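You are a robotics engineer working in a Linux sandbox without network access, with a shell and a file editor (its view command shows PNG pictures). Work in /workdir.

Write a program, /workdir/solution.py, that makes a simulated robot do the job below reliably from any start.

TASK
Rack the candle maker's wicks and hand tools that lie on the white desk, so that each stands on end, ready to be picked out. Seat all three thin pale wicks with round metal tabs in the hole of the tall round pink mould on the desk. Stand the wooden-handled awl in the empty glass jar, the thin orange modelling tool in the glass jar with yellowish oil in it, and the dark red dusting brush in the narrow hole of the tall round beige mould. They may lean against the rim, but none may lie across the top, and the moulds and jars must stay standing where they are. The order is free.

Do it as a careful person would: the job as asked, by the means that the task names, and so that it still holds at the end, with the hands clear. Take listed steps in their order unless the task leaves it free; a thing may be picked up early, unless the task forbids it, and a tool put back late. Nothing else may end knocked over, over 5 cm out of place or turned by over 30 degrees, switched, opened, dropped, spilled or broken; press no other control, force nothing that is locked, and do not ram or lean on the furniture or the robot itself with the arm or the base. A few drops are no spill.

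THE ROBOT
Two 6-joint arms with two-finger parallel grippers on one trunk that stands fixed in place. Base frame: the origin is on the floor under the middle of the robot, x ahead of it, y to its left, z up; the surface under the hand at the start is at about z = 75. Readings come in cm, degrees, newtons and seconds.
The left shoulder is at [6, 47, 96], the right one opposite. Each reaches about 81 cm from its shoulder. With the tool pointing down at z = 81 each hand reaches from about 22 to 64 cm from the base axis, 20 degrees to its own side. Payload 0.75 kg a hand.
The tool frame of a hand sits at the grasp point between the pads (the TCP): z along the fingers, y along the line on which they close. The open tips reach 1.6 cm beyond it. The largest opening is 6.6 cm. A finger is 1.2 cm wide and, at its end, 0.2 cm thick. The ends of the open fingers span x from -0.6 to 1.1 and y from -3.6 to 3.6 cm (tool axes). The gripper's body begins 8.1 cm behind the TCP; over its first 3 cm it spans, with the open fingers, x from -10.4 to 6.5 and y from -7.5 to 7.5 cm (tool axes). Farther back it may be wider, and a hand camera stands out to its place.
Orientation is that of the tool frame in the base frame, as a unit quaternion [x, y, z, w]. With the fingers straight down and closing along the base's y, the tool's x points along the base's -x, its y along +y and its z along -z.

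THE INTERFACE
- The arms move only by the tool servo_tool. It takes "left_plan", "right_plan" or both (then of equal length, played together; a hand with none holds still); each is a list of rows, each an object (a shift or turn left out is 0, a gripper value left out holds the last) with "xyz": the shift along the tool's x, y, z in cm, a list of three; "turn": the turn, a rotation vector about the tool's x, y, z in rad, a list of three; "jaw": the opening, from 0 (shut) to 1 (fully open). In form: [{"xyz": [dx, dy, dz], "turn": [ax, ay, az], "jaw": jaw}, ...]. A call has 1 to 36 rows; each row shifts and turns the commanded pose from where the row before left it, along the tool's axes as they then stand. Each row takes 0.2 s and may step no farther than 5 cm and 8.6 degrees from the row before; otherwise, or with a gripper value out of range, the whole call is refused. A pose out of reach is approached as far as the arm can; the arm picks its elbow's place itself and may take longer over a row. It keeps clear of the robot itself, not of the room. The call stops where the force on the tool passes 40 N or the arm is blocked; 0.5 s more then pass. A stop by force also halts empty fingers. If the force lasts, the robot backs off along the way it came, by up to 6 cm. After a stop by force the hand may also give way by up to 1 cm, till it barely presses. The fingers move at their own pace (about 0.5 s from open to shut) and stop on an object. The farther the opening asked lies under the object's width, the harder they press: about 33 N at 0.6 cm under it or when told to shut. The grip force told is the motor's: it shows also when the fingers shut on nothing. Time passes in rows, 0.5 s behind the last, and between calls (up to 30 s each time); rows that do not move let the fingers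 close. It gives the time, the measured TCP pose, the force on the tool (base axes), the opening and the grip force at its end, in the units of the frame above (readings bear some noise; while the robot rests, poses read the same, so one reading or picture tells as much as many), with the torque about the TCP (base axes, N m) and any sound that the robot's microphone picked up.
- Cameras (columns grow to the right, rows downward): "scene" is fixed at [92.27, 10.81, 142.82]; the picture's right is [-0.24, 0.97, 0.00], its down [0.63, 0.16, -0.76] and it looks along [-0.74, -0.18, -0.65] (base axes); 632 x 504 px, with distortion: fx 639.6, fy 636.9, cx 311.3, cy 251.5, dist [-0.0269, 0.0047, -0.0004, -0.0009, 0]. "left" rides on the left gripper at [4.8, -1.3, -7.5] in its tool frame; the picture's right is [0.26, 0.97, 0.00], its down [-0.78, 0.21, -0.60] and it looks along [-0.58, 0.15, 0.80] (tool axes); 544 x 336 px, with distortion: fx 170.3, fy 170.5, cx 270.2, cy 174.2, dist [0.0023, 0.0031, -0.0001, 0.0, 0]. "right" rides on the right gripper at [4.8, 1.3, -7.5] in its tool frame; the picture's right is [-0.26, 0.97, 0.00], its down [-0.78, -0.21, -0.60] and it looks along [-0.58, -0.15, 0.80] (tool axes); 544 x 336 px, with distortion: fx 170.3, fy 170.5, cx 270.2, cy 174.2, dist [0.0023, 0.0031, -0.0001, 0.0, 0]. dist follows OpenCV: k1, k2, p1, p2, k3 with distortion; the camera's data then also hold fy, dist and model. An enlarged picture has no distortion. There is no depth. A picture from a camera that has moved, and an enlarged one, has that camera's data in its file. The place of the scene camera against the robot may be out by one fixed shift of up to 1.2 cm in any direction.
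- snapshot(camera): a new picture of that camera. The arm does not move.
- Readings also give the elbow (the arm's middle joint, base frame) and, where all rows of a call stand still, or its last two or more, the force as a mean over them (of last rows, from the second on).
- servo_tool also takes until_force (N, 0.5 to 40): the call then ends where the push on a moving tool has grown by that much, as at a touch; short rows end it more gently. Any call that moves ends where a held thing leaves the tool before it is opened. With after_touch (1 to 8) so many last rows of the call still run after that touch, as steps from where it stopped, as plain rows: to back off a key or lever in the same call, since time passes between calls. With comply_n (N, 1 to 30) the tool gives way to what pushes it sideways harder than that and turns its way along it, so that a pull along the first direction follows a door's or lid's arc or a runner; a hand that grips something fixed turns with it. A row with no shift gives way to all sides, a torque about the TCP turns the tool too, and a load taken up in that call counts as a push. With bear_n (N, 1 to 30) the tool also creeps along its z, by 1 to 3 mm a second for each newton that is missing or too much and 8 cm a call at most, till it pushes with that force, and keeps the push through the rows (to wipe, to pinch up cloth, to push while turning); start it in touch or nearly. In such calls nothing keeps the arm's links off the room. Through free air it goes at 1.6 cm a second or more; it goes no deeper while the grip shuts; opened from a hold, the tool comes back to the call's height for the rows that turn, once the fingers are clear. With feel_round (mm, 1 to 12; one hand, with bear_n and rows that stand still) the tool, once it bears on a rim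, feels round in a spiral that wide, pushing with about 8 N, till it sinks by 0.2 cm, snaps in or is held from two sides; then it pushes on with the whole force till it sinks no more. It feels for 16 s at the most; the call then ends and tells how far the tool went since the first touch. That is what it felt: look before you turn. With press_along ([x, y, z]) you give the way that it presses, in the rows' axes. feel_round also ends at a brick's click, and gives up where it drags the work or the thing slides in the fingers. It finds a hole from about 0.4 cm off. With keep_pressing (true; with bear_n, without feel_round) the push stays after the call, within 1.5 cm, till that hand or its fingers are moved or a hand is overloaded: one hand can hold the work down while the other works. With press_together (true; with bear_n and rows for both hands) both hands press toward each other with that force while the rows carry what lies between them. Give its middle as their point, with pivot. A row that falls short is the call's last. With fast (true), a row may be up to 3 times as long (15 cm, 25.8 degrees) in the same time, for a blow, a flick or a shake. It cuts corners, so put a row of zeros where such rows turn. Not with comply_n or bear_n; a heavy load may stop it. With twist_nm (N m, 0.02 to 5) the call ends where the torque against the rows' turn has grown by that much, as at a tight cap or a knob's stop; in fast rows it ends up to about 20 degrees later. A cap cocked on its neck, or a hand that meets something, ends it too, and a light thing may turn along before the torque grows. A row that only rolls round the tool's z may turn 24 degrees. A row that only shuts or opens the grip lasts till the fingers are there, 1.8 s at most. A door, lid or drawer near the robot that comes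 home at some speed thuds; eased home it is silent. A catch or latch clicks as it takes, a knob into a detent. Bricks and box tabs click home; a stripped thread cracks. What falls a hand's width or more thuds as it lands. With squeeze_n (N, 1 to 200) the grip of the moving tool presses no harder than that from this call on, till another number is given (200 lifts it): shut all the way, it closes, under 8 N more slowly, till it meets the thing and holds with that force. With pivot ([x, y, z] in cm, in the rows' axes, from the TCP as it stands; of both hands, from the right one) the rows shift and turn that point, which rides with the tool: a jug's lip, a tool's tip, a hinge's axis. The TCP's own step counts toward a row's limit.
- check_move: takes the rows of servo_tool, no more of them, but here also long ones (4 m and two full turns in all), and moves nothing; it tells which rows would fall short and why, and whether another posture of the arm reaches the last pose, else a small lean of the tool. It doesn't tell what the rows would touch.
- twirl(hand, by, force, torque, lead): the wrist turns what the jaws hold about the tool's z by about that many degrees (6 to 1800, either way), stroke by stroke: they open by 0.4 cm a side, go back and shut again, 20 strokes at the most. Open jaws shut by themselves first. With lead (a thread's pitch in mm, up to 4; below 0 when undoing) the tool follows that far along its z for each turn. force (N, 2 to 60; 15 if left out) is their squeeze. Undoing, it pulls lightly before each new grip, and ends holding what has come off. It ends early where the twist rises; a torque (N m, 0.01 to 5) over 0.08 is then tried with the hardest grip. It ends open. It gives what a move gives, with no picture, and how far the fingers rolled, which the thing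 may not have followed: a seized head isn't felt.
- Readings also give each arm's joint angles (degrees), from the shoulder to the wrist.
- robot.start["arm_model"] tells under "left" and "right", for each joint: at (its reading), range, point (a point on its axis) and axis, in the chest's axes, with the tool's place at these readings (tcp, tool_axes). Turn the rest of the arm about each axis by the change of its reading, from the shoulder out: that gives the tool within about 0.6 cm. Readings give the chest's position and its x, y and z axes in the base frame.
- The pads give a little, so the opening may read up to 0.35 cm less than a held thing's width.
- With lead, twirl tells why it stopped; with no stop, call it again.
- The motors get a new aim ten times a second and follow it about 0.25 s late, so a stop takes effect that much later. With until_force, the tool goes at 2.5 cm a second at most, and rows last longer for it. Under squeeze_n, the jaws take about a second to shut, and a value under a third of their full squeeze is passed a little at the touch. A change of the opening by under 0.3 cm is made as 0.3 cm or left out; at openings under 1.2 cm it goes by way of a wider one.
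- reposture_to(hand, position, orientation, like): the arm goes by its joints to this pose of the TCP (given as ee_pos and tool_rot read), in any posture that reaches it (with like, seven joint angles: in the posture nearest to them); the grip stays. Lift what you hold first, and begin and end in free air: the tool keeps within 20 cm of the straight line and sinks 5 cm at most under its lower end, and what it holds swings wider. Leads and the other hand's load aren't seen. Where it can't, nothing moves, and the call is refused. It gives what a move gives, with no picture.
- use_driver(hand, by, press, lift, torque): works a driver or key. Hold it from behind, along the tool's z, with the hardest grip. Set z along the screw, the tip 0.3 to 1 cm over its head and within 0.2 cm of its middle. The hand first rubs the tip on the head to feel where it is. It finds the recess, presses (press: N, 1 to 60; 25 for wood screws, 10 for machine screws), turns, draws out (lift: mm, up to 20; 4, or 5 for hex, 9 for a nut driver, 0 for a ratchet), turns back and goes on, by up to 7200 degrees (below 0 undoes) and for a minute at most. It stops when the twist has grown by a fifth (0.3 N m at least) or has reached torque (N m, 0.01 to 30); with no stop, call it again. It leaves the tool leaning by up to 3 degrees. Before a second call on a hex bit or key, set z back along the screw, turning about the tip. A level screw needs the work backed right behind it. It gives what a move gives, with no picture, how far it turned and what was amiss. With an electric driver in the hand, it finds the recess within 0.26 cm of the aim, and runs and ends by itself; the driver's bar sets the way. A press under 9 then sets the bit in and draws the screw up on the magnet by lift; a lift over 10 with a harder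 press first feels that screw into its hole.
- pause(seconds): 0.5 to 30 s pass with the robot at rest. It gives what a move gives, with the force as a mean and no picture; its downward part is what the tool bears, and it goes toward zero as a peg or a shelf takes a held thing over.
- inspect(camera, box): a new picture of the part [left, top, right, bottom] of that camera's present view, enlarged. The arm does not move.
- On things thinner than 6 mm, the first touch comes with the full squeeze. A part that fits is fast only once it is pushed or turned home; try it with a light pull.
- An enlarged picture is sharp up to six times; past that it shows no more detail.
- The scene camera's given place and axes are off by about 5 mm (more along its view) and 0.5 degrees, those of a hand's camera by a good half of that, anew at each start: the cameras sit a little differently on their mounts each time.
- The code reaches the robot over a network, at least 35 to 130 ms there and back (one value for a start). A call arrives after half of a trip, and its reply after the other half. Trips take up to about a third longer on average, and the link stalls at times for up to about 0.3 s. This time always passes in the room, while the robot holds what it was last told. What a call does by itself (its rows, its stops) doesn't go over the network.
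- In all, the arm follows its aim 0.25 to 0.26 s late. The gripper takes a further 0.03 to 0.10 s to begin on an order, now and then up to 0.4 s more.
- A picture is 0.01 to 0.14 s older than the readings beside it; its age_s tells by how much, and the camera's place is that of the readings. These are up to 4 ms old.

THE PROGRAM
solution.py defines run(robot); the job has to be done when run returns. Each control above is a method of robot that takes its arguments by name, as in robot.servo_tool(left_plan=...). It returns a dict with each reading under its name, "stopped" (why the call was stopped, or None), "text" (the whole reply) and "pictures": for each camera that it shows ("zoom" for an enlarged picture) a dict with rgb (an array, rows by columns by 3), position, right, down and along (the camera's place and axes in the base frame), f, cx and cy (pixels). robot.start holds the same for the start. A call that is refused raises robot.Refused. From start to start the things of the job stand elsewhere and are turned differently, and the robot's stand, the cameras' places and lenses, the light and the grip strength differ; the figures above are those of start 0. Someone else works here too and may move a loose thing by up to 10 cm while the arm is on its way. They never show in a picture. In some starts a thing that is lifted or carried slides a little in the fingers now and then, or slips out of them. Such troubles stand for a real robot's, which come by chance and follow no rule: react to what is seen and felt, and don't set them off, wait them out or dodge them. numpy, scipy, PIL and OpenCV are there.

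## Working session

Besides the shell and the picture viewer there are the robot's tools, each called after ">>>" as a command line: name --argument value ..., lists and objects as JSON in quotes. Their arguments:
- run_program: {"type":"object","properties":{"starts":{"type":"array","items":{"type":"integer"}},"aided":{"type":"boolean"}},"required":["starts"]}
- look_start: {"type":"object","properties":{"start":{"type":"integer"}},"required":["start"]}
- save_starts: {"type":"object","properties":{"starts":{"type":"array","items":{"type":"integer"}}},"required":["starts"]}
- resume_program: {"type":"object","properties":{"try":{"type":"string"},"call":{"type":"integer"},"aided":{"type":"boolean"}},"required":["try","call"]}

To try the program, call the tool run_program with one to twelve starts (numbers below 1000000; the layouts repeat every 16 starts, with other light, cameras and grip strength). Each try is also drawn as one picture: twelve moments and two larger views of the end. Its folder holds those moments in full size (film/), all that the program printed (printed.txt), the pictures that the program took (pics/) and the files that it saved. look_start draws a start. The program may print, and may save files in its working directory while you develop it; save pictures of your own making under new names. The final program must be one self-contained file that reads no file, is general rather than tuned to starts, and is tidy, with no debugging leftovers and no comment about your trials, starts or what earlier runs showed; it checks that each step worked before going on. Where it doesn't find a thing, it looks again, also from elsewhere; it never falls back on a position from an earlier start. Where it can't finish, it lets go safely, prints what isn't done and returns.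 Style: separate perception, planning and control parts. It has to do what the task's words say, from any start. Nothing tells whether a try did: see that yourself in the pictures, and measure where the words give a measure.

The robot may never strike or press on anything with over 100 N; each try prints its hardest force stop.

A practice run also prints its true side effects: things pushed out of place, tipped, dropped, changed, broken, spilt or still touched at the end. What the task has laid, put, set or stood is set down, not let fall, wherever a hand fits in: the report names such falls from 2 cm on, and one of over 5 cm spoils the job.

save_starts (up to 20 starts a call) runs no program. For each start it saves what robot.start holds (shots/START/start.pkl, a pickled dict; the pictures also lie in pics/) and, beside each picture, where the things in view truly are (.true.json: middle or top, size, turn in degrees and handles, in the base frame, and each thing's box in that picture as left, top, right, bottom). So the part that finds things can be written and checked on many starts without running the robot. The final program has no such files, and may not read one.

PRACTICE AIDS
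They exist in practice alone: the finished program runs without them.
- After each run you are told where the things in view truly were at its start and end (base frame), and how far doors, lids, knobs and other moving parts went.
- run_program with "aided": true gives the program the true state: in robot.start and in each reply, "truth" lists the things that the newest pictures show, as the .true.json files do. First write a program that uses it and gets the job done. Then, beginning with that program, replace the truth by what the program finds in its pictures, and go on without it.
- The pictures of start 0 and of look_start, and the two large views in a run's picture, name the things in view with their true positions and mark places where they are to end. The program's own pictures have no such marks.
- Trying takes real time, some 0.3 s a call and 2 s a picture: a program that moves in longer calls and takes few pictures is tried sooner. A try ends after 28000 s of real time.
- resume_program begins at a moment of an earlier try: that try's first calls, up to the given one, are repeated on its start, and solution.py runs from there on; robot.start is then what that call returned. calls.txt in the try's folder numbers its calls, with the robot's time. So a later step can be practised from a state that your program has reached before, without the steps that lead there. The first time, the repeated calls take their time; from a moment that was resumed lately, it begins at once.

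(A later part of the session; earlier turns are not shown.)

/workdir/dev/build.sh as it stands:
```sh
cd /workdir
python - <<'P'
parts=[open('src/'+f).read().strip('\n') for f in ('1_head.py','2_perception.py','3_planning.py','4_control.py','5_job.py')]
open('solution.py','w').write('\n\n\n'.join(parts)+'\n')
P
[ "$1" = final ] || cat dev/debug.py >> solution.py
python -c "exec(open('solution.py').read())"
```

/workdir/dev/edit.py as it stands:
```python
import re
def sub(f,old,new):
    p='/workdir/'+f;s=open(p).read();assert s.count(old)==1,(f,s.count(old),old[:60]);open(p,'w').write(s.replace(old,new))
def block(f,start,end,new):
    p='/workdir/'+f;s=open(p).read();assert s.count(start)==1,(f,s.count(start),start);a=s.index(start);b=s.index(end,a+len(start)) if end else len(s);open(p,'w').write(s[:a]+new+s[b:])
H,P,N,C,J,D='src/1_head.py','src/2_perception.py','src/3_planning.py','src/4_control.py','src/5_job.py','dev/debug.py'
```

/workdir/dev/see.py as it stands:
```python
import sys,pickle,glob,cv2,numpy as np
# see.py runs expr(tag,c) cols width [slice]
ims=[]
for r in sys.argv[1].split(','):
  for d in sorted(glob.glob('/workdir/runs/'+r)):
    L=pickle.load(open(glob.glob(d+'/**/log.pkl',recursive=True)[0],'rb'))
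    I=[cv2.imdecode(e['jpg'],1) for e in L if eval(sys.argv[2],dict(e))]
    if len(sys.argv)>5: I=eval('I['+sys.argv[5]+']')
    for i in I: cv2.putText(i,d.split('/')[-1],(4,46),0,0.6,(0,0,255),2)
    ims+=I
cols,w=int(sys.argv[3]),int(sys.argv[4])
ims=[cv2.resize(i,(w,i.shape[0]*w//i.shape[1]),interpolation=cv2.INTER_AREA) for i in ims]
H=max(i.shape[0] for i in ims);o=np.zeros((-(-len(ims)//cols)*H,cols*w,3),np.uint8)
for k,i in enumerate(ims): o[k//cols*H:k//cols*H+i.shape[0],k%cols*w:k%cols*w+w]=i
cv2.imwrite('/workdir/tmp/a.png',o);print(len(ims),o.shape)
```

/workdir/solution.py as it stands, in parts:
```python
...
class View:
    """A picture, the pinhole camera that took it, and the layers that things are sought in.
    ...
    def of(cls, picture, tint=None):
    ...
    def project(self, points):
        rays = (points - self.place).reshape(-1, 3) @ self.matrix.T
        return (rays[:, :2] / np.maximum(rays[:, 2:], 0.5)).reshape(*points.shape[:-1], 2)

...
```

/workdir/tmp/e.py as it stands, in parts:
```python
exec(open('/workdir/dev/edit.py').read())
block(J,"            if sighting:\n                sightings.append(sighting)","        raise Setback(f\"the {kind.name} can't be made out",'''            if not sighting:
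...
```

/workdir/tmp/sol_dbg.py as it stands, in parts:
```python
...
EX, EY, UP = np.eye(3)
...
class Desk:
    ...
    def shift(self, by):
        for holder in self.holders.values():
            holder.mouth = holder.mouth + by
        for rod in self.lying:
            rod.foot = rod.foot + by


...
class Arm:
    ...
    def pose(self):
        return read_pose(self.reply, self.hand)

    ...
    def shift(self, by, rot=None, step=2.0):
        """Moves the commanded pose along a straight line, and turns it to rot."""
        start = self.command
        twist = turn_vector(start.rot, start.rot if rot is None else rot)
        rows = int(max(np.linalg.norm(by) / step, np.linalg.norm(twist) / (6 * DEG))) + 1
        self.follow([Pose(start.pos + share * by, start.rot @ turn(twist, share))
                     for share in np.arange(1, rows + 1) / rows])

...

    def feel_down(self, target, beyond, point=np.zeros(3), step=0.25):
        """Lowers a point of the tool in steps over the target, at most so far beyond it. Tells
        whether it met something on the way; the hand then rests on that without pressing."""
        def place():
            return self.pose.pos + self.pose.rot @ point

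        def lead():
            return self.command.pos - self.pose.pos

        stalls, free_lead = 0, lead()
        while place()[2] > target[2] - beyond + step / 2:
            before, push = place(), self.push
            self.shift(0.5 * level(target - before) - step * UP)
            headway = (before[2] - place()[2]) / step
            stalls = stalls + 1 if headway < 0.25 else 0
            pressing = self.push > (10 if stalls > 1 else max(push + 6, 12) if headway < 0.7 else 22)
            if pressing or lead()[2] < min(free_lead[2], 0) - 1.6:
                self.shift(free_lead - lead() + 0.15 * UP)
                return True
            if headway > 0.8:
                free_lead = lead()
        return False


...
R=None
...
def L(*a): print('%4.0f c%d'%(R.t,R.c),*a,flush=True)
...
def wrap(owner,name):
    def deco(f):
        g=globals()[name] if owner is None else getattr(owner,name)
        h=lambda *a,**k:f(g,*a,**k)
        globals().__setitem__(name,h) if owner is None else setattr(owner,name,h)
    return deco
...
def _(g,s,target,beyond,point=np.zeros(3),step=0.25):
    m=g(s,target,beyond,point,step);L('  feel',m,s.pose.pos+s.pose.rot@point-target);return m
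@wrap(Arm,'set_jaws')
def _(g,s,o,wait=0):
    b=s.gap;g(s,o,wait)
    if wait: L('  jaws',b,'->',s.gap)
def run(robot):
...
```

```bash
cd /workdir; python - <<'E'
exec(open('/workdir/dev/edit.py').read())
sub(C,'''                self.shift(free_lead - lead() + 0.15 * UP)
                return True
''','''                self.shift(free_lead - lead() + 0.15 * UP)
                self._ease()
                return True
''')
sub(C,'''    def feel_down(self, target''','''    def _ease(self):
        """Takes the push off what the hand rests on, without lifting the hand from it."""
        height = self.pose.pos[2]
        for _ in range(4):
            if self.push > 5 and self.pose.pos[2] < height + 0.035:
                self.shift(0.07 * UP)

    def feel_down(self, target''')
sub(D,"L('  feel',m,s.pose.pos+s.pose.rot@point-target);return m\n","""L('  feel',m,s.pose.pos+s.pose.rot@point-target);return m
@wrap(Arm,'_ease')
def _(g,s):
    a,z,c=s.push,s.pose.pos[2],R.c;g(s);L('  ease',R.c-c,a,s.push,'%.2f'%(s.pose.pos[2]-z))
""")
E
sh dev/build.sh
```

```text
(no output)
```

>>> run_program --starts '[700,701,702,703,704,705,706,707,708,709,710,711]'

```text
start 700: the program ran to its end; ended at 495 s after 584 calls; force stops 0; side effects: none; picture: runs/057_start700/film.png
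truly, at the start (base frame, cm): tabbed wick middle [27.0, 20.0, 75.3], turned -90.0 degrees; tall pink tulip mould middle [43.8, 21.1, 78.0], turned 163.0 degrees; tabbed wick middle [37.0, 12.0, 75.4], turned -90.0 degrees; tabbed wick middle [27.0, 28.0, 75.3], turned -90.0 degrees; wooden awl middle [35.7, 20.9, 75.7], turned 99.0 degrees; empty candle jar middle [49.4, -3.7, 78.4], turned 95.0 degrees; orange modelling tool middle [31.0, -3.8, 75.5], turned -147.0 degrees; empty candle jar middle [53.2, 16.9, 78.4], turned -174.0 degrees; dusting brush middle [39.5, -25.5, 75.6], turned 1.0 degrees; tall rosebud mould middle [43.7, -16.6, 78.0], turned 86.0 degrees; warming plate cord middle [59.9, -24.0, 75.7]; warming plate middle [68.8, 26.3, 80.4], turned -88.0 degrees
truly, at the end (base frame, cm): tabbed wick middle [44.7, 22.2, 82.0], turned 24.0 degrees; tall pink tulip mould middle [43.8, 21.1, 78.0], turned 163.0 degrees; tabbed wick middle [43.0, 20.4, 82.0], turned -143.0 degrees; tabbed wick middle [43.7, 21.4, 82.0], turned 101.0 degrees; wooden awl middle [49.8, -5.1, 81.2], turned 99.0 degrees; empty candle jar middle [49.4, -3.7, 78.4], turned 95.0 degrees; orange modelling tool middle [53.1, 19.3, 82.4], turned -92.0 degrees; empty candle jar middle [53.2, 16.6, 78.4], turned -173.0 degrees; dusting brush middle [46.9, -19.0, 84.8], turned -37.0 degrees; tall rosebud mould middle [43.7, -16.6, 78.0], turned 86.0 degrees
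truly, parts that move: fan rotor turns from 0 (shut) to 360 (open) degrees: 0 at the start, 0 to 0 on the way, 0 at the end; fan button slides from 0 (shut) to 2 (open) mm: -0 at the start, -0 to -0 on the way, -0 at the end; red warming plate switch turns from -10 (shut) to 10 (open) degrees: -10 at the start, -10 to -10 on the way, -10 at the end; dial turns from 0 (shut) to 355 (open) degrees: 0 at the start, 0 to 0 on the way, 0 at the end; wick case lid turns from 0 (shut) to 125 (open) degrees: -0 at the start, -0 to -0 on the way, -0 at the end; top drawer unit drawer slides from 0 (shut) to 535 (open) mm: 0 at the start, 0 to 0 on the way, 0 at the end
All wicks and tools stand in their holders.

start 701: the program ran to its end; ended at 482 s after 597 calls; force stops 0; side effects: none; picture: runs/057_start701/film.png
truly, at the start (base frame, cm): tabbed wick middle [27.0, 20.0, 75.3], turned -90.0 degrees; tall pink tulip mould middle [41.9, 22.3, 78.0], turned 168.0 degrees; tabbed wick middle [37.0, 12.0, 75.4], turned -90.0 degrees; tabbed wick middle [27.0, 28.0, 75.3], turned -90.0 degrees; wooden awl middle [28.8, 4.8, 75.7], turned 39.0 degrees; empty candle jar middle [51.4, -1.3, 78.4], turned 7.0 degrees; orange modelling tool middle [33.1, -11.1, 75.5], turned -73.0 degrees; empty candle jar middle [53.2, 9.5, 78.4], turned 85.0 degrees; dusting brush middle [44.6, -28.2, 75.6], turned 38.0 degrees; tall rosebud mould middle [47.6, -16.9, 78.0], turned -92.0 degrees; warming plate middle [68.8, 26.3, 80.4], turned -88.0 degrees; warming plate cord middle [59.9, -24.0, 75.7]; fan button middle [70.4, 4.1, 77.9], slid to -0.0 (shut 0.0, open 0.2)
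truly, at the end (base frame, cm): tabbed wick middle [42.5, 21.8, 82.0], turned 11.0 degrees; tall pink tulip mould middle [41.9, 22.3, 78.0], turned 168.0 degrees; tabbed wick middle [42.9, 23.8, 82.0], turned 146.0 degrees; tabbed wick middle [41.4, 22.3, 82.0], turned 6.0 degrees; wooden awl middle [52.6, -1.8, 81.2], turned 163.0 degrees; empty candle jar middle [51.2, -1.4, 78.4], turned 4.0 degrees; orange modelling tool middle [55.9, 9.8, 82.4], turned -175.0 degrees; empty candle jar middle [53.2, 9.5, 78.4], turned 85.0 degrees; dusting brush middle [51.5, -16.5, 84.8], turned 9.0 degrees; tall rosebud mould middle [47.6, -16.9, 78.0], turned -92.0 degrees; small weighing cup middle [16.5, 67.5, 77.3], turned -90.0 degrees
truly, parts that move: fan button slides from 0 (shut) to 2 (open) mm: -0 at the start, -0 to -0 on the way, -0 at the end; fan rotor turns from 0 (shut) to 360 (open) degrees: 0 at the start, 0 to 0 on the way, 0 at the end; wick case lid turns from 0 (shut) to 125 (open) degrees: -0 at the start, -0 to -0 on the way, -0 at the end; dial turns from 0 (shut) to 355 (open) degrees: 0 at the start, 0 to 0 on the way, 0 at the end
All wicks and tools stand in their holders.

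start 702: the program ran to its end; ended at 467 s after 588 calls; force stops 0; side effects: none; picture: runs/057_start702/film.png
truly, at the start (base frame, cm): tabbed wick middle [32.0, 20.0, 75.3], turned -90.0 degrees; tall pink tulip mould middle [52.8, 23.4, 78.0], turned 14.0 degrees; tabbed wick middle [42.0, 12.0, 75.4], turned -90.0 degrees; tabbed wick middle [32.0, 28.0, 75.3], turned -90.0 degrees; wooden awl middle [31.6, 9.7, 75.7], turned 72.0 degrees; empty candle jar middle [49.0, -4.4, 78.4], turned 74.0 degrees; orange modelling tool middle [36.3, -5.4, 75.5], turned -147.0 degrees; empty candle jar middle [56.7, 8.9, 78.4], turned -75.0 degrees; dusting brush middle [32.8, -22.5, 75.6], turned 38.0 degrees; tall rosebud mould middle [54.4, -15.4, 78.0], turned 87.0 degrees; warming plate cord middle [64.9, -24.0, 75.7]
truly, at the end (base frame, cm): tabbed wick middle [52.3, 23.0, 82.0], turned 149.0 degrees; tall pink tulip mould middle [52.8, 23.4, 78.0], turned 14.0 degrees; tabbed wick middle [53.5, 23.4, 82.0], turned -124.0 degrees; tabbed wick middle [51.9, 24.9, 82.0], turned 122.0 degrees; wooden awl middle [48.7, -2.9, 81.2], turned -84.0 degrees; empty candle jar middle [49.0, -4.4, 78.4], turned 74.0 degrees; orange modelling tool middle [57.9, 11.3, 82.4], turned -119.0 degrees; empty candle jar middle [56.7, 8.9, 78.4], turned -75.0 degrees; dusting brush middle [54.4, -19.5, 84.8], turned -90.0 degrees; tall rosebud mould middle [54.4, -15.4, 78.0], turned 87.0 degrees
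truly, parts that move: fan rotor turns from 0 (shut) to 360 (open) degrees: 0 at the start, 0 to 0 on the way, 0 at the end; fan button slides from 0 (shut) to 2 (open) mm: -0 at the start, -0 to -0 on the way, -0 at the end; dial turns from 0 (shut) to 355 (open) degrees: 0 at the start, 0 to 0 on the way, 0 at the end; wick case lid turns from 0 (shut) to 125 (open) degrees: -0 at the start, -0 to -0 on the way, -0 at the end; sprung tweezer leaf turns from 0 (shut) to 6 (open) degrees: -0 at the start, -0 to -0 on the way, -0 at the end
All wicks and tools stand in their holders.

start 703: the program ran to its end; ended at 456 s after 592 calls; force stops 0; side effects: none; picture: runs/057_start703/film.png
truly, at the start (base frame, cm): tabbed wick middle [27.0, 20.0, 75.3], turned -90.0 degrees; tall pink tulip mould middle [49.0, 23.5, 78.0], turned 70.0 degrees; tabbed wick middle [37.0, 12.0, 75.4], turned -90.0 degrees; tabbed wick middle [27.0, 28.0, 75.3], turned -90.0 degrees; wooden awl middle [26.5, 2.6, 75.7], turned -98.0 degrees; empty candle jar middle [54.2, 1.9, 78.4], turned -90.0 degrees; orange modelling tool middle [44.8, -7.7, 75.5], turned -7.0 degrees; empty candle jar middle [54.3, 11.8, 78.4], turned -82.0 degrees; dusting brush middle [37.1, -35.9, 75.6], turned -70.0 degrees; tall rosebud mould middle [50.1, -15.1, 78.0], turned 106.0 degrees; warming plate middle [68.8, 26.3, 80.4], turned -88.0 degrees
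truly, at the end (base frame, cm): tabbed wick middle [48.3, 24.1, 82.0], turned 167.0 degrees; tall pink tulip mould middle [49.0, 23.5, 78.0], turned 70.0 degrees; tabbed wick middle [49.5, 23.1, 82.0], turned -136.0 degrees; tabbed wick middle [47.6, 22.4, 82.0], turned 125.0 degrees; wooden awl middle [55.6, 2.7, 81.2], turned -133.0 degrees; empty candle jar middle [54.2, 1.9, 78.4], turned -90.0 degrees; orange modelling tool middle [55.6, 12.8, 82.4], turned -154.0 degrees; empty candle jar middle [53.2, 11.5, 78.4], turned -83.0 degrees; dusting brush middle [46.2, -15.0, 84.8], turned 176.0 degrees; tall rosebud mould middle [50.1, -15.1, 78.0], turned 106.0 degrees; small weighing cup middle [16.5, 67.5, 77.3], turned -90.0 degrees
truly, parts that move: fan button slides from 0 (shut) to 2 (open) mm: -0 at the start, -0 to -0 on the way, -0 at the end; fan rotor turns from 0 (shut) to 360 (open) degrees: 0 at the start, 0 to 0 on the way, 0 at the end; wick case lid turns from 0 (shut) to 125 (open) degrees: -0 at the start, -0 to -0 on the way, -0 at the end; dial turns from 0 (shut) to 355 (open) degrees: 0 at the start, 0 to 0 on the way, 0 at the end
All wicks and tools stand in their holders.

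start 704: the program ran to its end; ended at 587 s after 688 calls; force stops 0; side effects: none; picture: runs/057_start704/film.png
truly, at the start (base frame, cm): tabbed wick middle [27.0, 20.0, 75.3], turned -90.0 degrees; tall pink tulip mould middle [41.8, 21.4, 78.0], turned -148.0 degrees; tabbed wick middle [37.0, 12.0, 75.4], turned -90.0 degrees; tabbed wick middle [27.0, 28.0, 75.3], turned -90.0 degrees; wooden awl middle [24.3, 5.0, 75.7], turned -96.0 degrees; empty candle jar middle [50.3, -5.6, 78.4], turned -169.0 degrees; orange modelling tool middle [34.2, -11.8, 75.5], turned -89.0 degrees; empty candle jar middle [49.4, 7.4, 78.4], turned -178.0 degrees; dusting brush middle [24.8, -21.8, 75.6], turned -86.0 degrees; tall rosebud mould middle [46.7, -23.8, 78.0], turned 87.0 degrees; warming plate cord middle [59.9, -24.0, 75.7]; fan button middle [70.4, 4.1, 77.9], slid to -0.0 (shut 0.0, open 0.2)
truly, at the end (base frame, cm): tabbed wick middle [41.5, 20.7, 82.0], turned 3.0 degrees; tall pink tulip mould middle [41.8, 21.4, 78.0], turned -148.0 degrees; tabbed wick middle [42.3, 22.0, 82.0], turned 166.0 degrees; tabbed wick middle [40.9, 22.1, 82.0], turned 7.0 degrees; wooden awl middle [50.9, -7.0, 81.2], turned 96.0 degrees; empty candle jar middle [50.3, -5.6, 78.4], turned -169.0 degrees; orange modelling tool middle [51.6, 5.8, 82.5], turned 147.0 degrees; empty candle jar middle [49.4, 7.4, 78.4], turned -178.0 degrees; dusting brush middle [44.0, -26.6, 84.8], turned -132.0 degrees; tall rosebud mould middle [46.7, -23.8, 78.0], turned 87.0 degrees
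truly, parts that move: fan button slides from 0 (shut) to 2 (open) mm: -0 at the start, -0 to -0 on the way, -0 at the end; fan rotor turns from 0 (shut) to 360 (open) degrees: 0 at the start, 0 to 0 on the way, 0 at the end; dial turns from 0 (shut) to 355 (open) degrees: 0 at the start, 0 to 0 on the way, 0 at the end; top drawer unit drawer slides from 0 (shut) to 535 (open) mm: 0 at the start, 0 to 0 on the way, 0 at the end; wick case lid turns from 0 (shut) to 125 (open) degrees: -0 at the start, -0 to -0 on the way, -0 at the end
Trying again: the brush can't be made out over the beige mould
Trying again: the brush can't be made out over the beige mould
All wicks and tools stand in their holders.

start 705: the program ran to its end; ended at 459 s after 567 calls; force stops 0; side effects: none; picture: runs/057_start705/film.png
truly, at the start (base frame, cm): tabbed wick middle [27.0, 20.0, 75.3], turned -90.0 degrees; tall pink tulip mould middle [41.9, 21.0, 78.0], turned 91.0 degrees; tabbed wick middle [37.0, 12.0, 75.4], turned -90.0 degrees; tabbed wick middle [27.0, 28.0, 75.3], turned -90.0 degrees; wooden awl middle [31.7, 2.8, 75.7], turned -167.0 degrees; empty candle jar middle [47.0, 4.4, 78.4], turned 73.0 degrees; orange modelling tool middle [28.0, -10.8, 75.5], turned -57.0 degrees; empty candle jar middle [54.5, 15.9, 78.4], turned -12.0 degrees; dusting brush middle [29.8, -34.3, 75.6], turned -67.0 degrees; tall rosebud mould middle [40.1, -15.8, 78.0], turned -93.0 degrees; warming plate cord middle [59.9, -24.0, 75.7]
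truly, at the end (base frame, cm): tabbed wick middle [41.8, 21.9, 82.0], turned -168.0 degrees; tall pink tulip mould middle [41.9, 21.0, 78.0], turned 91.0 degrees; tabbed wick middle [41.1, 20.4, 82.0], turned -57.0 degrees; tabbed wick middle [42.6, 20.6, 82.0], turned -99.0 degrees; wooden awl middle [48.5, 4.7, 81.2], turned -171.0 degrees; empty candle jar middle [47.0, 4.4, 78.4], turned 73.0 degrees; orange modelling tool middle [57.2, 15.9, 82.4], turned -177.0 degrees; empty candle jar middle [54.5, 15.9, 78.4], turned -12.0 degrees; dusting brush middle [42.9, -18.4, 85.0], turned -38.0 degrees; tall rosebud mould middle [40.1, -15.8, 78.0], turned -93.0 degrees
truly, parts that move: fan button slides from 0 (shut) to 2 (open) mm: -0 at the start, -0 to -0 on the way, -0 at the end; fan rotor turns from 0 (shut) to 360 (open) degrees: 0 at the start, 0 to 0 on the way, 0 at the end; dial turns from 0 (shut) to 355 (open) degrees: 0 at the start, 0 to 0 on the way, 0 at the end; wick case lid turns from 0 (shut) to 125 (open) degrees: -0 at the start, -0 to -0 on the way, -0 at the end
All wicks and tools stand in their holders.

start 706: the program ran to its end; ended at 465 s after 579 calls; force stops 0; side effects: none; picture: runs/057_start706/film.png
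truly, at the start (base frame, cm): tabbed wick middle [27.0, 20.0, 75.3], turned -90.0 degrees; tall pink tulip mould middle [52.3, 21.1, 78.0], turned 78.0 degrees; tabbed wick middle [37.0, 12.0, 75.4], turned -90.0 degrees; tabbed wick middle [27.0, 28.0, 75.3], turned -90.0 degrees; wooden awl middle [32.1, 3.8, 75.7], turned 134.0 degrees; empty candle jar middle [44.0, -1.0, 78.4], turned -90.0 degrees; orange modelling tool middle [44.2, -7.6, 75.5], turned -6.0 degrees; empty candle jar middle [54.2, 8.1, 78.4], turned -179.0 degrees; dusting brush middle [36.0, -34.2, 75.6], turned -111.0 degrees; tall rosebud mould middle [44.9, -20.0, 78.0], turned 107.0 degrees
truly, at the end (base frame, cm): tabbed wick middle [51.8, 20.7, 82.0], turned -165.0 degrees; tall pink tulip mould middle [52.3, 21.1, 78.0], turned 78.0 degrees; tabbed wick middle [53.1, 21.1, 82.0], turned -130.0 degrees; tabbed wick middle [51.6, 22.7, 82.0], turned 174.0 degrees; wooden awl middle [45.9, -0.4, 81.8], turned -153.0 degrees; empty candle jar middle [44.0, -1.0, 78.4], turned -90.0 degrees; orange modelling tool middle [51.5, 7.9, 82.4], turned 2.0 degrees; empty candle jar middle [54.2, 8.1, 78.4], turned -179.0 degrees; dusting brush middle [41.2, -18.6, 84.8], turned 156.0 degrees; tall rosebud mould middle [44.9, -20.0, 78.0], turned 107.0 degrees; small weighing cup middle [16.5, 67.5, 77.3], turned -90.0 degrees
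truly, parts that move: fan button slides from 0 (shut) to 2 (open) mm: -0 at the start, -0 to -0 on the way, -0 at the end; fan rotor turns from 0 (shut) to 360 (open) degrees: 0 at the start, 0 to 0 on the way, 0 at the end; dial turns from 0 (shut) to 355 (open) degrees: 0 at the start, 0 to 0 on the way, 0 at the end; top drawer unit drawer slides from 0 (shut) to 535 (open) mm: 0 at the start, 0 to 0 on the way, 0 at the end
All wicks and tools stand in their holders.

start 707: the program ran to its end; ended at 501 s after 600 calls; force stops 0; side effects: none; picture: runs/057_start707/film.png
truly, at the start (base frame, cm): tabbed wick middle [32.0, 20.0, 75.3], turned -90.0 degrees; tall pink tulip mould middle [49.6, 23.8, 78.0], turned 20.0 degrees; tabbed wick middle [42.0, 12.0, 75.4], turned -90.0 degrees; tabbed wick middle [32.0, 28.0, 75.3], turned -90.0 degrees; wooden awl middle [34.4, 4.5, 75.7], turned -176.0 degrees; empty candle jar middle [49.0, -1.0, 78.4], turned -90.0 degrees; orange modelling tool middle [36.4, -10.3, 75.5], turned -91.0 degrees; empty candle jar middle [57.8, 3.8, 78.4], turned -157.0 degrees; dusting brush middle [43.0, -32.0, 75.6], turned -145.0 degrees; tall rosebud mould middle [44.9, -12.8, 78.0], turned 7.0 degrees; warming plate cord middle [64.9, -24.0, 75.7]
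truly, at the end (base frame, cm): tabbed wick middle [49.6, 24.5, 82.0], turned -155.0 degrees; tall pink tulip mould middle [49.6, 23.8, 78.0], turned 20.0 degrees; tabbed wick middle [48.6, 23.4, 82.0], turned 175.0 degrees; tabbed wick middle [50.0, 23.2, 82.0], turned 62.0 degrees; wooden awl middle [49.5, -2.1, 81.2], turned 120.0 degrees; empty candle jar middle [48.7, -0.8, 78.4], turned -89.0 degrees; orange modelling tool middle [59.0, 1.4, 82.5], turned -63.0 degrees; empty candle jar middle [57.8, 3.8, 78.4], turned -157.0 degrees; dusting brush middle [48.4, -14.7, 84.8], turned -29.0 degrees; tall rosebud mould middle [44.9, -12.8, 78.0], turned 7.0 degrees
truly, parts that move: fan button slides from 0 (shut) to 2 (open) mm: -0 at the start, -0 to -0 on the way, -0 at the end; fan rotor turns from 0 (shut) to 360 (open) degrees: 0 at the start, 0 to 0 on the way, 0 at the end; wick case lid turns from 0 (shut) to 125 (open) degrees: -0 at the start, -0 to -0 on the way, -0 at the end; dial turns from 0 (shut) to 355 (open) degrees: 0 at the start, 0 to 0 on the way, 0 at the end; top drawer unit drawer slides from 0 (shut) to 535 (open) mm: 0 at the start, 0 to 0 on the way, 0 at the end
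All wicks and tools stand in their holders.

start 708: the program ran to its end; ended at 493 s after 574 calls; force stops 0; side effects: none; picture: runs/057_start708/film.png
truly, at the start (base frame, cm): tabbed wick middle [27.0, 20.0, 75.3], turned -90.0 degrees; tall pink tulip mould middle [46.2, 22.1, 78.0], turned -108.0 degrees; tabbed wick middle [37.0, 12.0, 75.4], turned -90.0 degrees; tabbed wick middle [27.0, 28.0, 75.3], turned -90.0 degrees; wooden awl middle [34.8, -1.1, 75.7], turned -46.0 degrees; empty candle jar middle [52.9, 1.8, 78.4], turned -91.0 degrees; orange modelling tool middle [24.3, -22.5, 75.5], turned -98.0 degrees; empty candle jar middle [48.0, 11.1, 78.4], turned 66.0 degrees; dusting brush middle [32.0, -42.9, 75.6], turned -76.0 degrees; tall rosebud mould middle [43.1, -12.7, 78.0], turned -71.0 degrees; warming plate cord middle [59.9, -24.0, 75.7]
truly, at the end (base frame, cm): tabbed wick middle [46.6, 23.9, 81.9], turned 67.0 degrees; tall pink tulip mould middle [46.2, 22.1, 78.0], turned -108.0 degrees; tabbed wick middle [46.7, 21.8, 82.0], turned -176.0 degrees; tabbed wick middle [45.3, 22.3, 82.0], turned 146.0 degrees; wooden awl middle [53.6, 3.1, 81.2], turned -116.0 degrees; empty candle jar middle [52.9, 1.8, 78.4], turned -91.0 degrees; orange modelling tool middle [45.9, 12.8, 82.4], turned -37.0 degrees; empty candle jar middle [48.0, 11.1, 78.4], turned 66.0 degrees; dusting brush middle [39.3, -13.6, 84.8], turned -169.0 degrees; tall rosebud mould middle [43.1, -12.7, 78.0], turned -71.0 degrees; warming plate cord middle [59.9, -24.0, 75.7]
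truly, parts that move: fan button slides from 0 (shut) to 2 (open) mm: -0 at the start, -0 to -0 on the way, -0 at the end; fan rotor turns from 0 (shut) to 360 (open) degrees: 0 at the start, 0 to 0 on the way, 0 at the end; top drawer unit drawer slides from 0 (shut) to 535 (open) mm: 0 at the start, 0 to 0 on the way, 0 at the end; wick case lid turns from 0 (shut) to 125 (open) degrees: -0 at the start, -0 to -0 on the way, -0 at the end; dial turns from 0 (shut) to 355 (open) degrees: 0 at the start, 0 to 0 on the way, 0 at the end
All wicks and tools stand in their holders.

start 709: the program ran to its end; ended at 522 s after 569 calls; force stops 0; side effects: none; picture: runs/057_start709/film.png
truly, at the start (base frame, cm): tabbed wick middle [27.0, 30.0, 75.3], turned -90.0 degrees; tall pink tulip mould middle [53.3, 32.2, 78.0], turned 34.0 degrees; tabbed wick middle [37.0, 22.0, 75.4], turned -90.0 degrees; tabbed wick middle [27.0, 38.0, 75.3], turned -90.0 degrees; wooden awl middle [31.3, 14.0, 75.7], turned 172.0 degrees; empty candle jar middle [48.2, 6.4, 78.4], turned 43.0 degrees; orange modelling tool middle [31.2, 3.7, 75.5], turned -162.0 degrees; empty candle jar middle [49.4, 20.5, 78.4], turned 178.0 degrees; dusting brush middle [32.3, -28.5, 75.6], turned -91.0 degrees; tall rosebud mould middle [51.0, -5.7, 78.0], turned 12.0 degrees; warming plate cord middle [59.9, -14.0, 75.7]; warming plate middle [68.8, 36.3, 80.4], turned -88.0 degrees; fan button middle [70.4, 14.1, 77.9], slid to -0.0 (shut 0.0, open 0.2)
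truly, at the end (base frame, cm): tabbed wick middle [52.9, 31.3, 82.0], turned 60.0 degrees; tall pink tulip mould middle [53.3, 32.2, 78.0], turned 34.0 degrees; tabbed wick middle [53.9, 32.3, 82.0], turned -90.0 degrees; tabbed wick middle [52.5, 33.8, 82.0], turned -13.0 degrees; wooden awl middle [49.4, 7.3, 81.2], turned -145.0 degrees; empty candle jar middle [48.2, 6.4, 78.4], turned 43.0 degrees; orange modelling tool middle [51.8, 21.8, 82.4], turned -148.0 degrees; empty candle jar middle [49.4, 20.5, 78.4], turned 178.0 degrees; dusting brush middle [54.7, -3.6, 84.8], turned 32.0 degrees; tall rosebud mould middle [51.0, -5.7, 78.0], turned 12.0 degrees
truly, parts that move: fan button slides from 0 (shut) to 2 (open) mm: -0 at the start, -0 to -0 on the way, -0 at the end; fan rotor turns from 0 (shut) to 360 (open) degrees: 0 at the start, 0 to 0 on the way, 0 at the end; wick case lid turns from 0 (shut) to 125 (open) degrees: -0 at the start, -0 to -0 on the way, -0 at the end; dial turns from 0 (shut) to 355 (open) degrees: 0 at the start, 0 to 0 on the way, 0 at the end
All wicks and tools stand in their holders.

start 710: the program ran to its end; ended at 495 s after 588 calls; force stops 0; side effects: none; picture: runs/057_start710/film.png
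truly, at the start (base frame, cm): tabbed wick middle [27.0, 25.0, 75.3], turned -90.0 degrees; tall pink tulip mould middle [52.5, 28.8, 78.0], turned -105.0 degrees; tabbed wick middle [37.0, 17.0, 75.4], turned -90.0 degrees; tabbed wick middle [27.0, 33.0, 75.3], turned -90.0 degrees; wooden awl middle [28.9, 4.5, 75.7], turned 0.0 degrees; empty candle jar middle [52.3, 2.5, 78.4], turned -44.0 degrees; orange modelling tool middle [37.5, -9.2, 75.5], turned -82.0 degrees; empty candle jar middle [53.3, 14.4, 78.4], turned -76.0 degrees; dusting brush middle [35.2, -34.1, 75.6], turned -129.0 degrees; tall rosebud mould middle [46.3, -10.0, 78.0], turned 129.0 degrees
truly, at the end (base frame, cm): tabbed wick middle [51.6, 30.4, 82.0], turned 140.0 degrees; tall pink tulip mould middle [52.5, 28.8, 78.0], turned -105.0 degrees; tabbed wick middle [52.0, 28.2, 82.0], turned 37.0 degrees; tabbed wick middle [53.2, 28.9, 82.0], turned 117.0 degrees; wooden awl middle [53.2, 3.6, 81.2], turned -124.0 degrees; empty candle jar middle [52.3, 2.5, 78.4], turned -44.0 degrees; orange modelling tool middle [55.6, 15.8, 82.4], turned -147.0 degrees; empty candle jar middle [53.3, 14.4, 78.4], turned -76.0 degrees; dusting brush middle [42.2, -11.0, 84.8], turned -167.0 degrees; tall rosebud mould middle [46.3, -10.0, 78.0], turned 130.0 degrees
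truly, parts that move: fan button slides from 0 (shut) to 2 (open) mm: -0 at the start, -0 to -0 on the way, -0 at the end; fan rotor turns from 0 (shut) to 360 (open) degrees: 0 at the start, 0 to 0 on the way, 0 at the end; sprung tweezer leaf turns from 0 (shut) to 6 (open) degrees: -0 at the start, -0 to -0 on the way, -0 at the end; dial turns from 0 (shut) to 355 (open) degrees: 0 at the start, 0 to 0 on the way, 0 at the end; wick case lid turns from 0 (shut) to 125 (open) degrees: -0 at the start, -0 to -0 on the way, -0 at the end
Trying again: the left arm fell short of its aim
All wicks and tools stand in their holders.

start 711: the program ran to its end; ended at 469 s after 568 calls; force stops 0; side effects: none; picture: runs/057_start711/film.png
truly, at the start (base frame, cm): tabbed wick middle [27.0, 25.0, 75.3], turned -90.0 degrees; tall pink tulip mould middle [42.8, 28.1, 78.0], turned -115.0 degrees; tabbed wick middle [37.0, 17.0, 75.4], turned -90.0 degrees; tabbed wick middle [27.0, 33.0, 75.3], turned -90.0 degrees; wooden awl middle [24.6, -6.9, 75.7], turned -93.0 degrees; empty candle jar middle [44.0, 4.0, 78.4], turned -90.0 degrees; orange modelling tool middle [36.3, -10.9, 75.5], turned -85.0 degrees; empty candle jar middle [51.2, 13.6, 78.4], turned -160.0 degrees; dusting brush middle [41.4, -32.5, 75.6], turned -86.0 degrees; tall rosebud mould middle [47.6, -9.2, 78.0], turned -177.0 degrees; warming plate cord middle [59.9, -19.0, 75.7]
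truly, at the end (base frame, cm): tabbed wick middle [43.5, 28.0, 82.0], turned 130.0 degrees; tall pink tulip mould middle [42.8, 28.1, 78.0], turned -115.0 degrees; tabbed wick middle [42.4, 27.4, 82.0], turned -107.0 degrees; tabbed wick middle [42.8, 29.1, 82.0], turned 144.0 degrees; wooden awl middle [45.3, 3.2, 81.2], turned 152.0 degrees; empty candle jar middle [44.0, 4.0, 78.4], turned -90.0 degrees; orange modelling tool middle [53.5, 12.2, 82.4], turned 148.0 degrees; empty candle jar middle [51.2, 13.6, 78.4], turned -160.0 degrees; dusting brush middle [51.5, -9.9, 84.8], turned -12.0 degrees; tall rosebud mould middle [47.6, -9.2, 78.0], turned -177.0 degrees
truly, parts that move: fan rotor turns from 0 (shut) to 360 (open) degrees: 0 at the start, 0 to 0 on the way, 0 at the end; fan button slides from 0 (shut) to 2 (open) mm: -0 at the start, -0 to -0 on the way, -0 at the end; dial turns from 0 (shut) to 355 (open) degrees: 0 at the start, 0 to 0 on the way, 0 at the end; wick case lid turns from 0 (shut) to 125 (open) degrees: -0 at the start, -0 to -0 on the way, -0 at the end; top drawer unit drawer slides from 0 (shut) to 535 (open) mm: 0 at the start, 0 to 0 on the way, 0 at the end
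All wicks and tools stand in their holders.
```

```bash
cd /workdir; grep -h " ease" runs/057_*/out.txt | awk '{print $4,$5,$6,$7}' | sort | tr '\n' ';'; echo; for s in 703:modelling 707:awl 700:modelling 701:awl; do echo == $s; awk -v k="RACK ${s#*:}" '$0~"RACK"{p=($0~k)} p' runs/057_start${s%:*}/out.txt | grep -v " nb \|close" | cut -c1-170; done; grep -h "OUTOF\|CHECK\|REPOS" runs/057_*/out.txt | cut -c1-220
```

```text
0 0.7 0.7 0.00;0 3.1 3.1 0.00;0 3.2 3.2 0.00;0 3.5 3.5 0.00;0 3.5 3.5 0.00;0 3.7 3.7 0.00;0 3.7 3.7 0.00;0 3.8 3.8 0.00;0 3.8 3.8 0.00;0 3.8 3.8 0.00;0 3.9 3.9 0.00;0 3.9 3.9 0.00;0 3.9 3.9 0.00;0 4.1 4.1 0.00;0 4.1 4.1 0.00;0 4.3 4.3 0.00;0 4.4 4.4 0.00;0 4.4 4.4 0.00;0 4.5 4.5 0.00;0 4.5 4.5 0.00;0 4.8 4.8 0.00;0 5.0 5.0 0.00;0 5.0 5.0 0.00;1 5.1 3.6 0.00;1 5.2 4.2 0.01;1 5.3 4.0 0.00;1 5.3 4.2 0.00;1 5.4 2.2 0.01;1 5.4 3.0 0.00;1 5.6 4.4 -0.01;1 5.8 4.9 0.00;1 5.9 4.3 0.03;1 6.0 1.6 0.01;1 6.0 4.7 0.13;1 6.4 1.5 0.01;1 6.5 3.7 0.01;1 6.9 2.6 0.01;1 7.1 4.0 0.00;1 7.2 5.0 0.00;1 7.3 4.5 0.01;1 7.6 4.6 0.01;1 7.8 3.3 0.00;1 7.9 4.4 0.01;1 8.1 3.6 0.01;1 8.4 2.2 0.00;1 8.7 2.8 0.01;2 10.1 1.5 0.02;2 11.0 4.5 0.01;2 15.4 2.2 0.01;2 5.7 4.8 0.00;2 6.3 4.0 0.01;2 6.4 1.8 0.00;2 6.4 2.6 0.01;2 6.4 4.5 0.00;2 6.6 -3.2 0.01;2 6.6 0.8 0.01;2 6.6 2.9 0.01;2 6.7 4.8 0.00;2 6.8 3.9 0.00;2 6.9 2.8 0.01;2 7.5 3.5 0.01;2 7.5 5.0 0.00;2 7.8 3.5 0.00;2 7.8 5.0 0.01;2 8.0 4.2 0.01;2 8.1 3.0 0.00;2 8.7 2.4 0.01;2 8.8 2.2 0.00;2 9.3 4.9 0.01;2 9.9 1.0 0.01;3 6.4 4.5 0.01;4 6.9 5.6 0.00;4 7.1 4.8 0.01;4 7.9 3.2 0.01;
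== 703:modelling
 138 c184 RACK modelling tool [45.02 -5.13 75.45] 1.7 left [10.2 -1.  32.   5. ] [-60.  54.  51.  28.  54. -67.]
 158 c211   ease 1 6.0 4.7 0.13
 158 c211   feel True [ 0.16 -0.2  -0.29]
 159 c212   jaws 2.41 -> 0.74
 161 c213   seating 0.1 [-40.  35.  65.  26.  59. 112.] [-1.39 -0.8  -6.1 ] away [-0.94 -0.09  0.33]
 166 c218     held 0.92 [-0.16 -0.36 -0.6 ] pin s 0.81 0.0 r-0
 171 c225     held 0.58 [-0.69  1.16 -0.95] pin r 0.74 3.4 r1
 171 c225   measured rough [-0.55  0.29  1.86] doubt 0.36 mis 0.6 tilt 23.2 
 177 c232     held 0.93 [-0.12  0.1  -0.22] pin s 0.82 0.1 r0
 177 c236   NOPIN r 0.48 2.8 r-3
 182 c243     held 0.82 [0.26 0.11 0.68] pin r 0.81 2.5 r1
 182 c243   measured fine [ 0.19 -0.46  1.7 ] doubt 0.56 mis 0.1 tilt 26.3 
 203 c267   feel False [ 0.31  0.24 -0.31]
 204 c268   jaws 0.77 -> 2.37
 211 c272   NOPIN s 0.41 0.8 r0
 221 c286   standing 1/1 views 2 0.89 [2.2 1.1 0.7] t38
 226 c299 survey scene p 0.95 [49.  24.9] b 0.93 [ 50.2 -14.1] j 0.90 [53.3 12.8] e 0.88 [54.3  3.1] | b 1.09 [ 36. -33.] a 1.08 [27.  7.] w 0.84 [27. 29.]
== 707:awl
 311 c371 RACK awl [36.21  5.34 75.76] 0.6 left [10.6 -1.  18.   0. ] [-49.  48.  58. -14.  85. 131.]
 336 c396   ease 4 6.9 5.6 0.00
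 336 c396   feel True [0.05 0.06 0.46]
 337 c397   jaws 3.13 -> 1.36
 339 c398   seating 0.2 [-57.  46.  53.  39.  45. 142.] [-0.8   1.39 -6.1 ] away [-0.88  0.34  0.33]
 342 c403     held 0.79 [-0.4  -0.43  0.54] pin s 0.86 0.0 r-0
 347 c410     held 0.59 [0.28 0.02 0.6 ] pin r 0.75 2.1 r1
 347 c410   measured rough [-0.54 -0.8   3.21] doubt 0.55 mis 0.2 tilt 27.8 
 352 c415     held 0.82 [-0.03  0.41  0.37] pin s 0.83 0.0 r-0
 352 c419     held 0.47 [0.56 0.15 0.84] pin r 0.74 1.5 r2
 352 c419   measured fine [0.16 0.09 1.56] doubt 0.55 mis 0.2 tilt 27.8 
 378 c449   ease 2 5.7 4.8 0.00
 378 c449   feel True [ 0.17 -0.14  0.17]
 380 c450   jaws 1.36 -> 3.16
 392 c461   standing 1/1 views 2 0.98 [ 0.5 -1.2 -0.6] t37
 397 c476 survey scene p 1.03 [49.3 24.6] b 0.96 [ 45.  -11.8] j 0.81 [57.8  4.6] e 0.76 [48.6  0. ] | b 1.09 [ 45. -30.]
== 700:modelling
 224 c265 RACK modelling tool [30.97 -3.94 75.45] 1.2 left [10.2 -1.  18.   0. ] [-57.  51.  52. -18.  77.  94.]
 244 c287   ease 0 5.0 5.0 0.00
 244 c287   feel True [0.06 0.02 0.47]
 245 c288   jaws 2.34 -> 0.8
 247 c289   seating 0.4 [-46.  41.  63.  50.  87.  57.] [-0.  -1.6 -6.1] away [-0.59 -0.74  0.33]
 250 c293     held 0.79 [-0.5   0.06  0.15] pin s 0.93 0.1 r-0
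 255 c300     held 0.59 [ 0.54 -0.02  0.89] pin r 0.70 1.8 r-3
 255 c300   measured rough [ 0.07 -0.62  4.15] doubt 0.37 mis 0.2 tilt 27.0 
 264 c309     held 0.80 [-0.13 -0.1   0.1 ] pin s 0.93 0.1 r-0
 264 c313     held 0.54 [0.12 0.17 0.33] pin r 0.68 2.2 r-3
 264 c313   measured fine [0.03 0.18 1.06] doubt 0.37 mis 0.1 tilt 26.3 
 283 c334   feel False [0.44 0.24 0.04]
 285 c335   jaws 0.8 -> 2.4
 296 c346   standing 1/1 views 2 0.89 [-0.2  2.6  0.6] t39
 300 c359 survey scene p 1.00 [42.9 21.1] b 0.94 [ 43.  -16.9] j 0.89 [52.4 16.5] e 0.90 [48.7 -3.9] | b 1.07 [ 36. -26.] a 1.03 [35. 18.]
== 701:awl
 303 c380 RACK awl [25.92  3.02 75.76] 1.8 right [ 9.6 -1.  10.  -5. ] [69. 37. 78. -1. 54. 33.]
 322 c400   ease 0 3.5 3.5 0.00
 322 c400   feel True [-0.05  0.11  0.1 ]
 323 c401   jaws 3.2 -> 1.35
 325 c402   seating 0.3 [  53.   50.   49.  -50.   55. -107.] [-1.6 -0.  -6.1] away [-0.94  0.    0.33]
 330 c407     held 0.71 [ 0.26 -0.15 -0.36] pin s 0.83 0.0 r-0
 334 c414     held 0.69 [0.53 0.47 0.13] pin l 0.74 0.8 r2
 334 c414   measured rough [ 0.53 -0.73  3.3 ] doubt 0.58 mis 0.5 tilt 33.2 
 341 c421     held 0.81 [ 0.08  0.68 -0.14] pin s 0.79 0.1 r0
 341 c425     held 0.68 [ 0.27  0.11 -0.46] pin l 0.75 1.6 r4
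 341 c425   measured fine [0.03 0.3  0.6 ] doubt 0.59 mis 0.1 tilt 27.0 
 362 c448   feel False [-0.05 -0.15 -0.06]
 363 c449   jaws 1.35 -> 3.17
 375 c460   standing 1/1 views 2 0.99 [ 1.4 -0.3 -0.6] t37
 380 c474 survey scene p 0.97 [41.4 22.8] b 0.94 [ 46.9 -16.4] j 0.85 [52.5  9.9] e 0.71 [50.3 -0.7] | b 1.08 [ 42. -29.]
 368 c429 OUTOFREACH servo_tool [('right hand out of reach, approached as far as the arm can', "row 5 (row 5: the arm can't take that pose from this posture; short by 2.8 cm and 6.0 degrees)")]
 369 c430 REPOSTURE
 370 c431 OUTOFREACH servo_tool [('right hand out of reach, approached as far as the arm can', "row 1 (row 1: the arm can't take that pose from this posture; short by 1.1 cm and 0.0 degrees)")]
 371 c432 REPOSTURE
 326 c377 OUTOFREACH servo_tool [('left hand out of reach, approached as far as the arm can', "row 17 (row 17: the arm can't take that pose from this posture; short by 0.5 cm and 4.0 degrees)")]
 326 c378 REPOSTURE
 205 c240 OUTOFREACH servo_tool [('left hand out of reach, approached as far as the arm can', "row 14 (row 14: the arm can't take that pose from this posture; short by 0.8 cm and 5.0 degrees)")]
 206 c241 REPOSTURE
 207 c242 OUTOFREACH servo_tool [('left hand out of reach, approached as far as the arm can', "row 1 (row 1: the arm can't take that pose from this posture; short by 0.7 cm and 0.0 degrees)")]
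 208 c243 REPOSTURE
```

```bash
cd /workdir; python dev/see.py 057_start703 "218<=c<=243 and tag in ('held','nopin')" 6 330; sh dev/build.sh final; cat >> solution.py <<'E'

def run(robot):
    r=robot.snapshot(camera='scene')
    for o in r['truth']:
        if 'jar' in o['name'] or 'modell' in o['name']: print(o['name'],o['centre'],o.get('tilt'),o.get('foot_top_z'))
    v=View.of(r['pictures']['scene']);u=v.project(np.array([[54.3,11.8,82]]))[0]
    robot.inspect(camera='scene',box=[int(x) for x in (*(u-[70,80]),*(u+[70,60]))])
E
```

```text
5 (263, 1980, 3)
```

View /workdir/tmp/a.png

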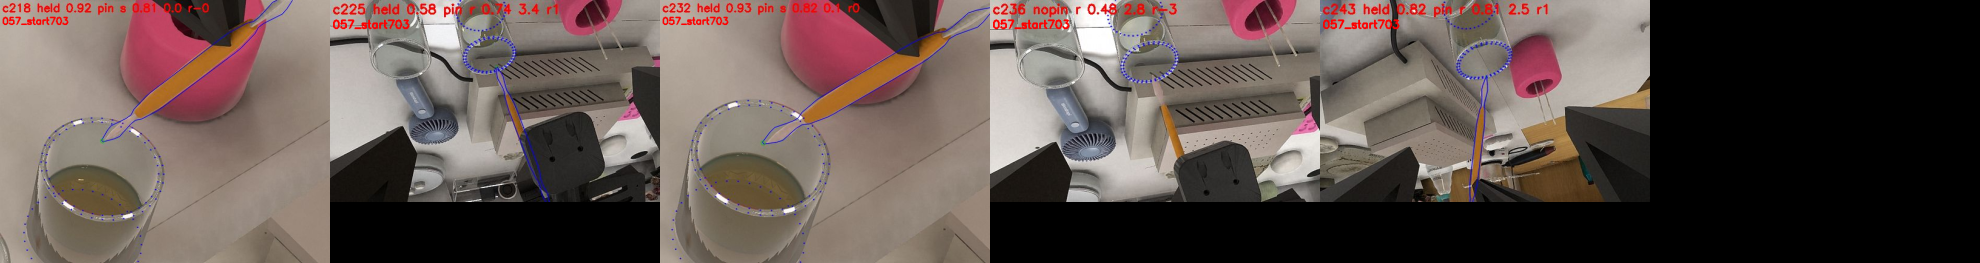

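>>> resume_program --try "057_start703" --call 243 --aided true

```text
start 703: the program ran to its end; ended at 182 s after 2 calls; force stops 0; side effects: modelling tool is still touched; picture: runs/058_start703/film.png
truly, at the start (base frame, cm): tabbed wick middle [27.0, 20.0, 75.3], turned -90.0 degrees; tall pink tulip mould middle [49.0, 23.5, 78.0], turned 70.0 degrees; tabbed wick middle [37.0, 12.0, 75.4], turned -90.0 degrees; tabbed wick middle [27.0, 28.0, 75.3], turned -90.0 degrees; wooden awl middle [26.5, 2.6, 75.7], turned -98.0 degrees; empty candle jar middle [54.2, 1.9, 78.4], turned -90.0 degrees; orange modelling tool middle [44.8, -7.7, 75.5], turned -7.0 degrees; empty candle jar middle [54.3, 11.8, 78.4], turned -82.0 degrees; dusting brush middle [37.1, -35.9, 75.6], turned -70.0 degrees; tall rosebud mould middle [50.1, -15.1, 78.0], turned 106.0 degrees; warming plate middle [68.8, 26.3, 80.4], turned -88.0 degrees
truly, at the end (base frame, cm): tabbed wick middle [48.3, 24.1, 82.0], turned 167.0 degrees; tall pink tulip mould middle [49.0, 23.5, 78.0], turned 70.0 degrees; tabbed wick middle [49.4, 23.1, 82.0], turned -136.0 degrees; tabbed wick middle [27.0, 28.0, 75.3], turned -90.0 degrees; wooden awl middle [26.5, 2.6, 75.7], turned -98.0 degrees; empty candle jar middle [54.2, 1.9, 78.4], turned -90.0 degrees; orange modelling tool middle [57.7, 13.4, 91.0], turned -153.0 degrees; empty candle jar middle [54.3, 11.8, 78.4], turned -82.0 degrees; dusting brush middle [37.1, -35.9, 75.6], turned -70.0 degrees; tall rosebud mould middle [50.1, -15.1, 78.0], turned 106.0 degrees; warming plate middle [68.8, 26.3, 80.4], turned -88.0 degrees; fan button middle [70.4, 4.1, 77.9], slid to -0.0 (shut 0.0, open 0.2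); blue hand fan middle [72.5, 4.7, 76.8], turned -74.0 degrees; fan rotor middle [77.3, 6.1, 76.8], turned to 0.0 degrees (shut 0.0, open 360.0); warming plate cord middle [59.9, -24.0, 75.7]; grey petal veiner middle [70.4, 48.5, 76.4], turned -83.0 degrees
truly, parts that move: fan button slides from 0 (shut) to 2 (open) mm: -0 at the start, -0 to -0 on the way, -0 at the end; fan rotor turns from 0 (shut) to 360 (open) degrees: 0 at the start, 0 to 0 on the way, 0 at the end; dial turns from 0 (shut) to 355 (open) degrees: 0 at the start, 0 to 0 on the way, 0 at the end; top drawer unit drawer slides from 0 (shut) to 535 (open) mm: 0 at the start, 0 to 0 on the way, 0 at the end
empty candle jar [54.2, 1.9, 78.4] 0 [75.0, 81.8]
orange modelling tool [57.7, 13.4, 91.0] 65 [82.9, 99.0]
empty candle jar [54.3, 11.8, 78.4] 0 [75.0, 81.8]
```

```bash
cd /workdir; tail -9 solution.py; ls runs | tail -3; sed -n 243,272p runs/057_start703/calls.txt | tr '\n' ';'
```

```text
def run(robot):
    Job(robot).run()

def run(robot):
    r=robot.snapshot(camera='scene')
    for o in r['truth']:
        if 'jar' in o['name'] or 'modell' in o['name']: print(o['name'],o['centre'],o.get('tilt'),o.get('foot_top_z'))
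    v=View.of(r['pictures']['scene']);u=v.project(np.array([[54.3,11.8,82]]))[0]
    robot.inspect(camera='scene',box=[int(x) for x in (*(u-[70,80]),*(u+[70,60]))])
057_start710
057_start711
058_start703
243 182.4 s inspect;244 182.6 s check_move;245 185.9 s servo_tool;246 187.0 s servo_tool;247 187.7 s servo_tool;248 188.4 s servo_tool;249 189.2 s servo_tool;250 189.9 s servo_tool;251 190.7 s servo_tool;252 191.4 s servo_tool;253 192.2 s servo_tool;254 192.9 s servo_tool;255 193.7 s servo_tool;256 194.4 s servo_tool;257 195.2 s servo_tool;258 195.9 s servo_tool;259 196.6 s servo_tool;260 197.4 s servo_tool;261 198.1 s servo_tool;262 198.9 s servo_tool;263 199.6 s servo_tool;264 200.3 s servo_tool;265 201.1 s servo_tool;266 201.8 s servo_tool;267 202.6 s servo_tool;268 203.9 s servo_tool;269 205.9 s servo_tool;270 205.9 s check_move;271 210.9 s servo_tool;272 210.9 s inspect;
```

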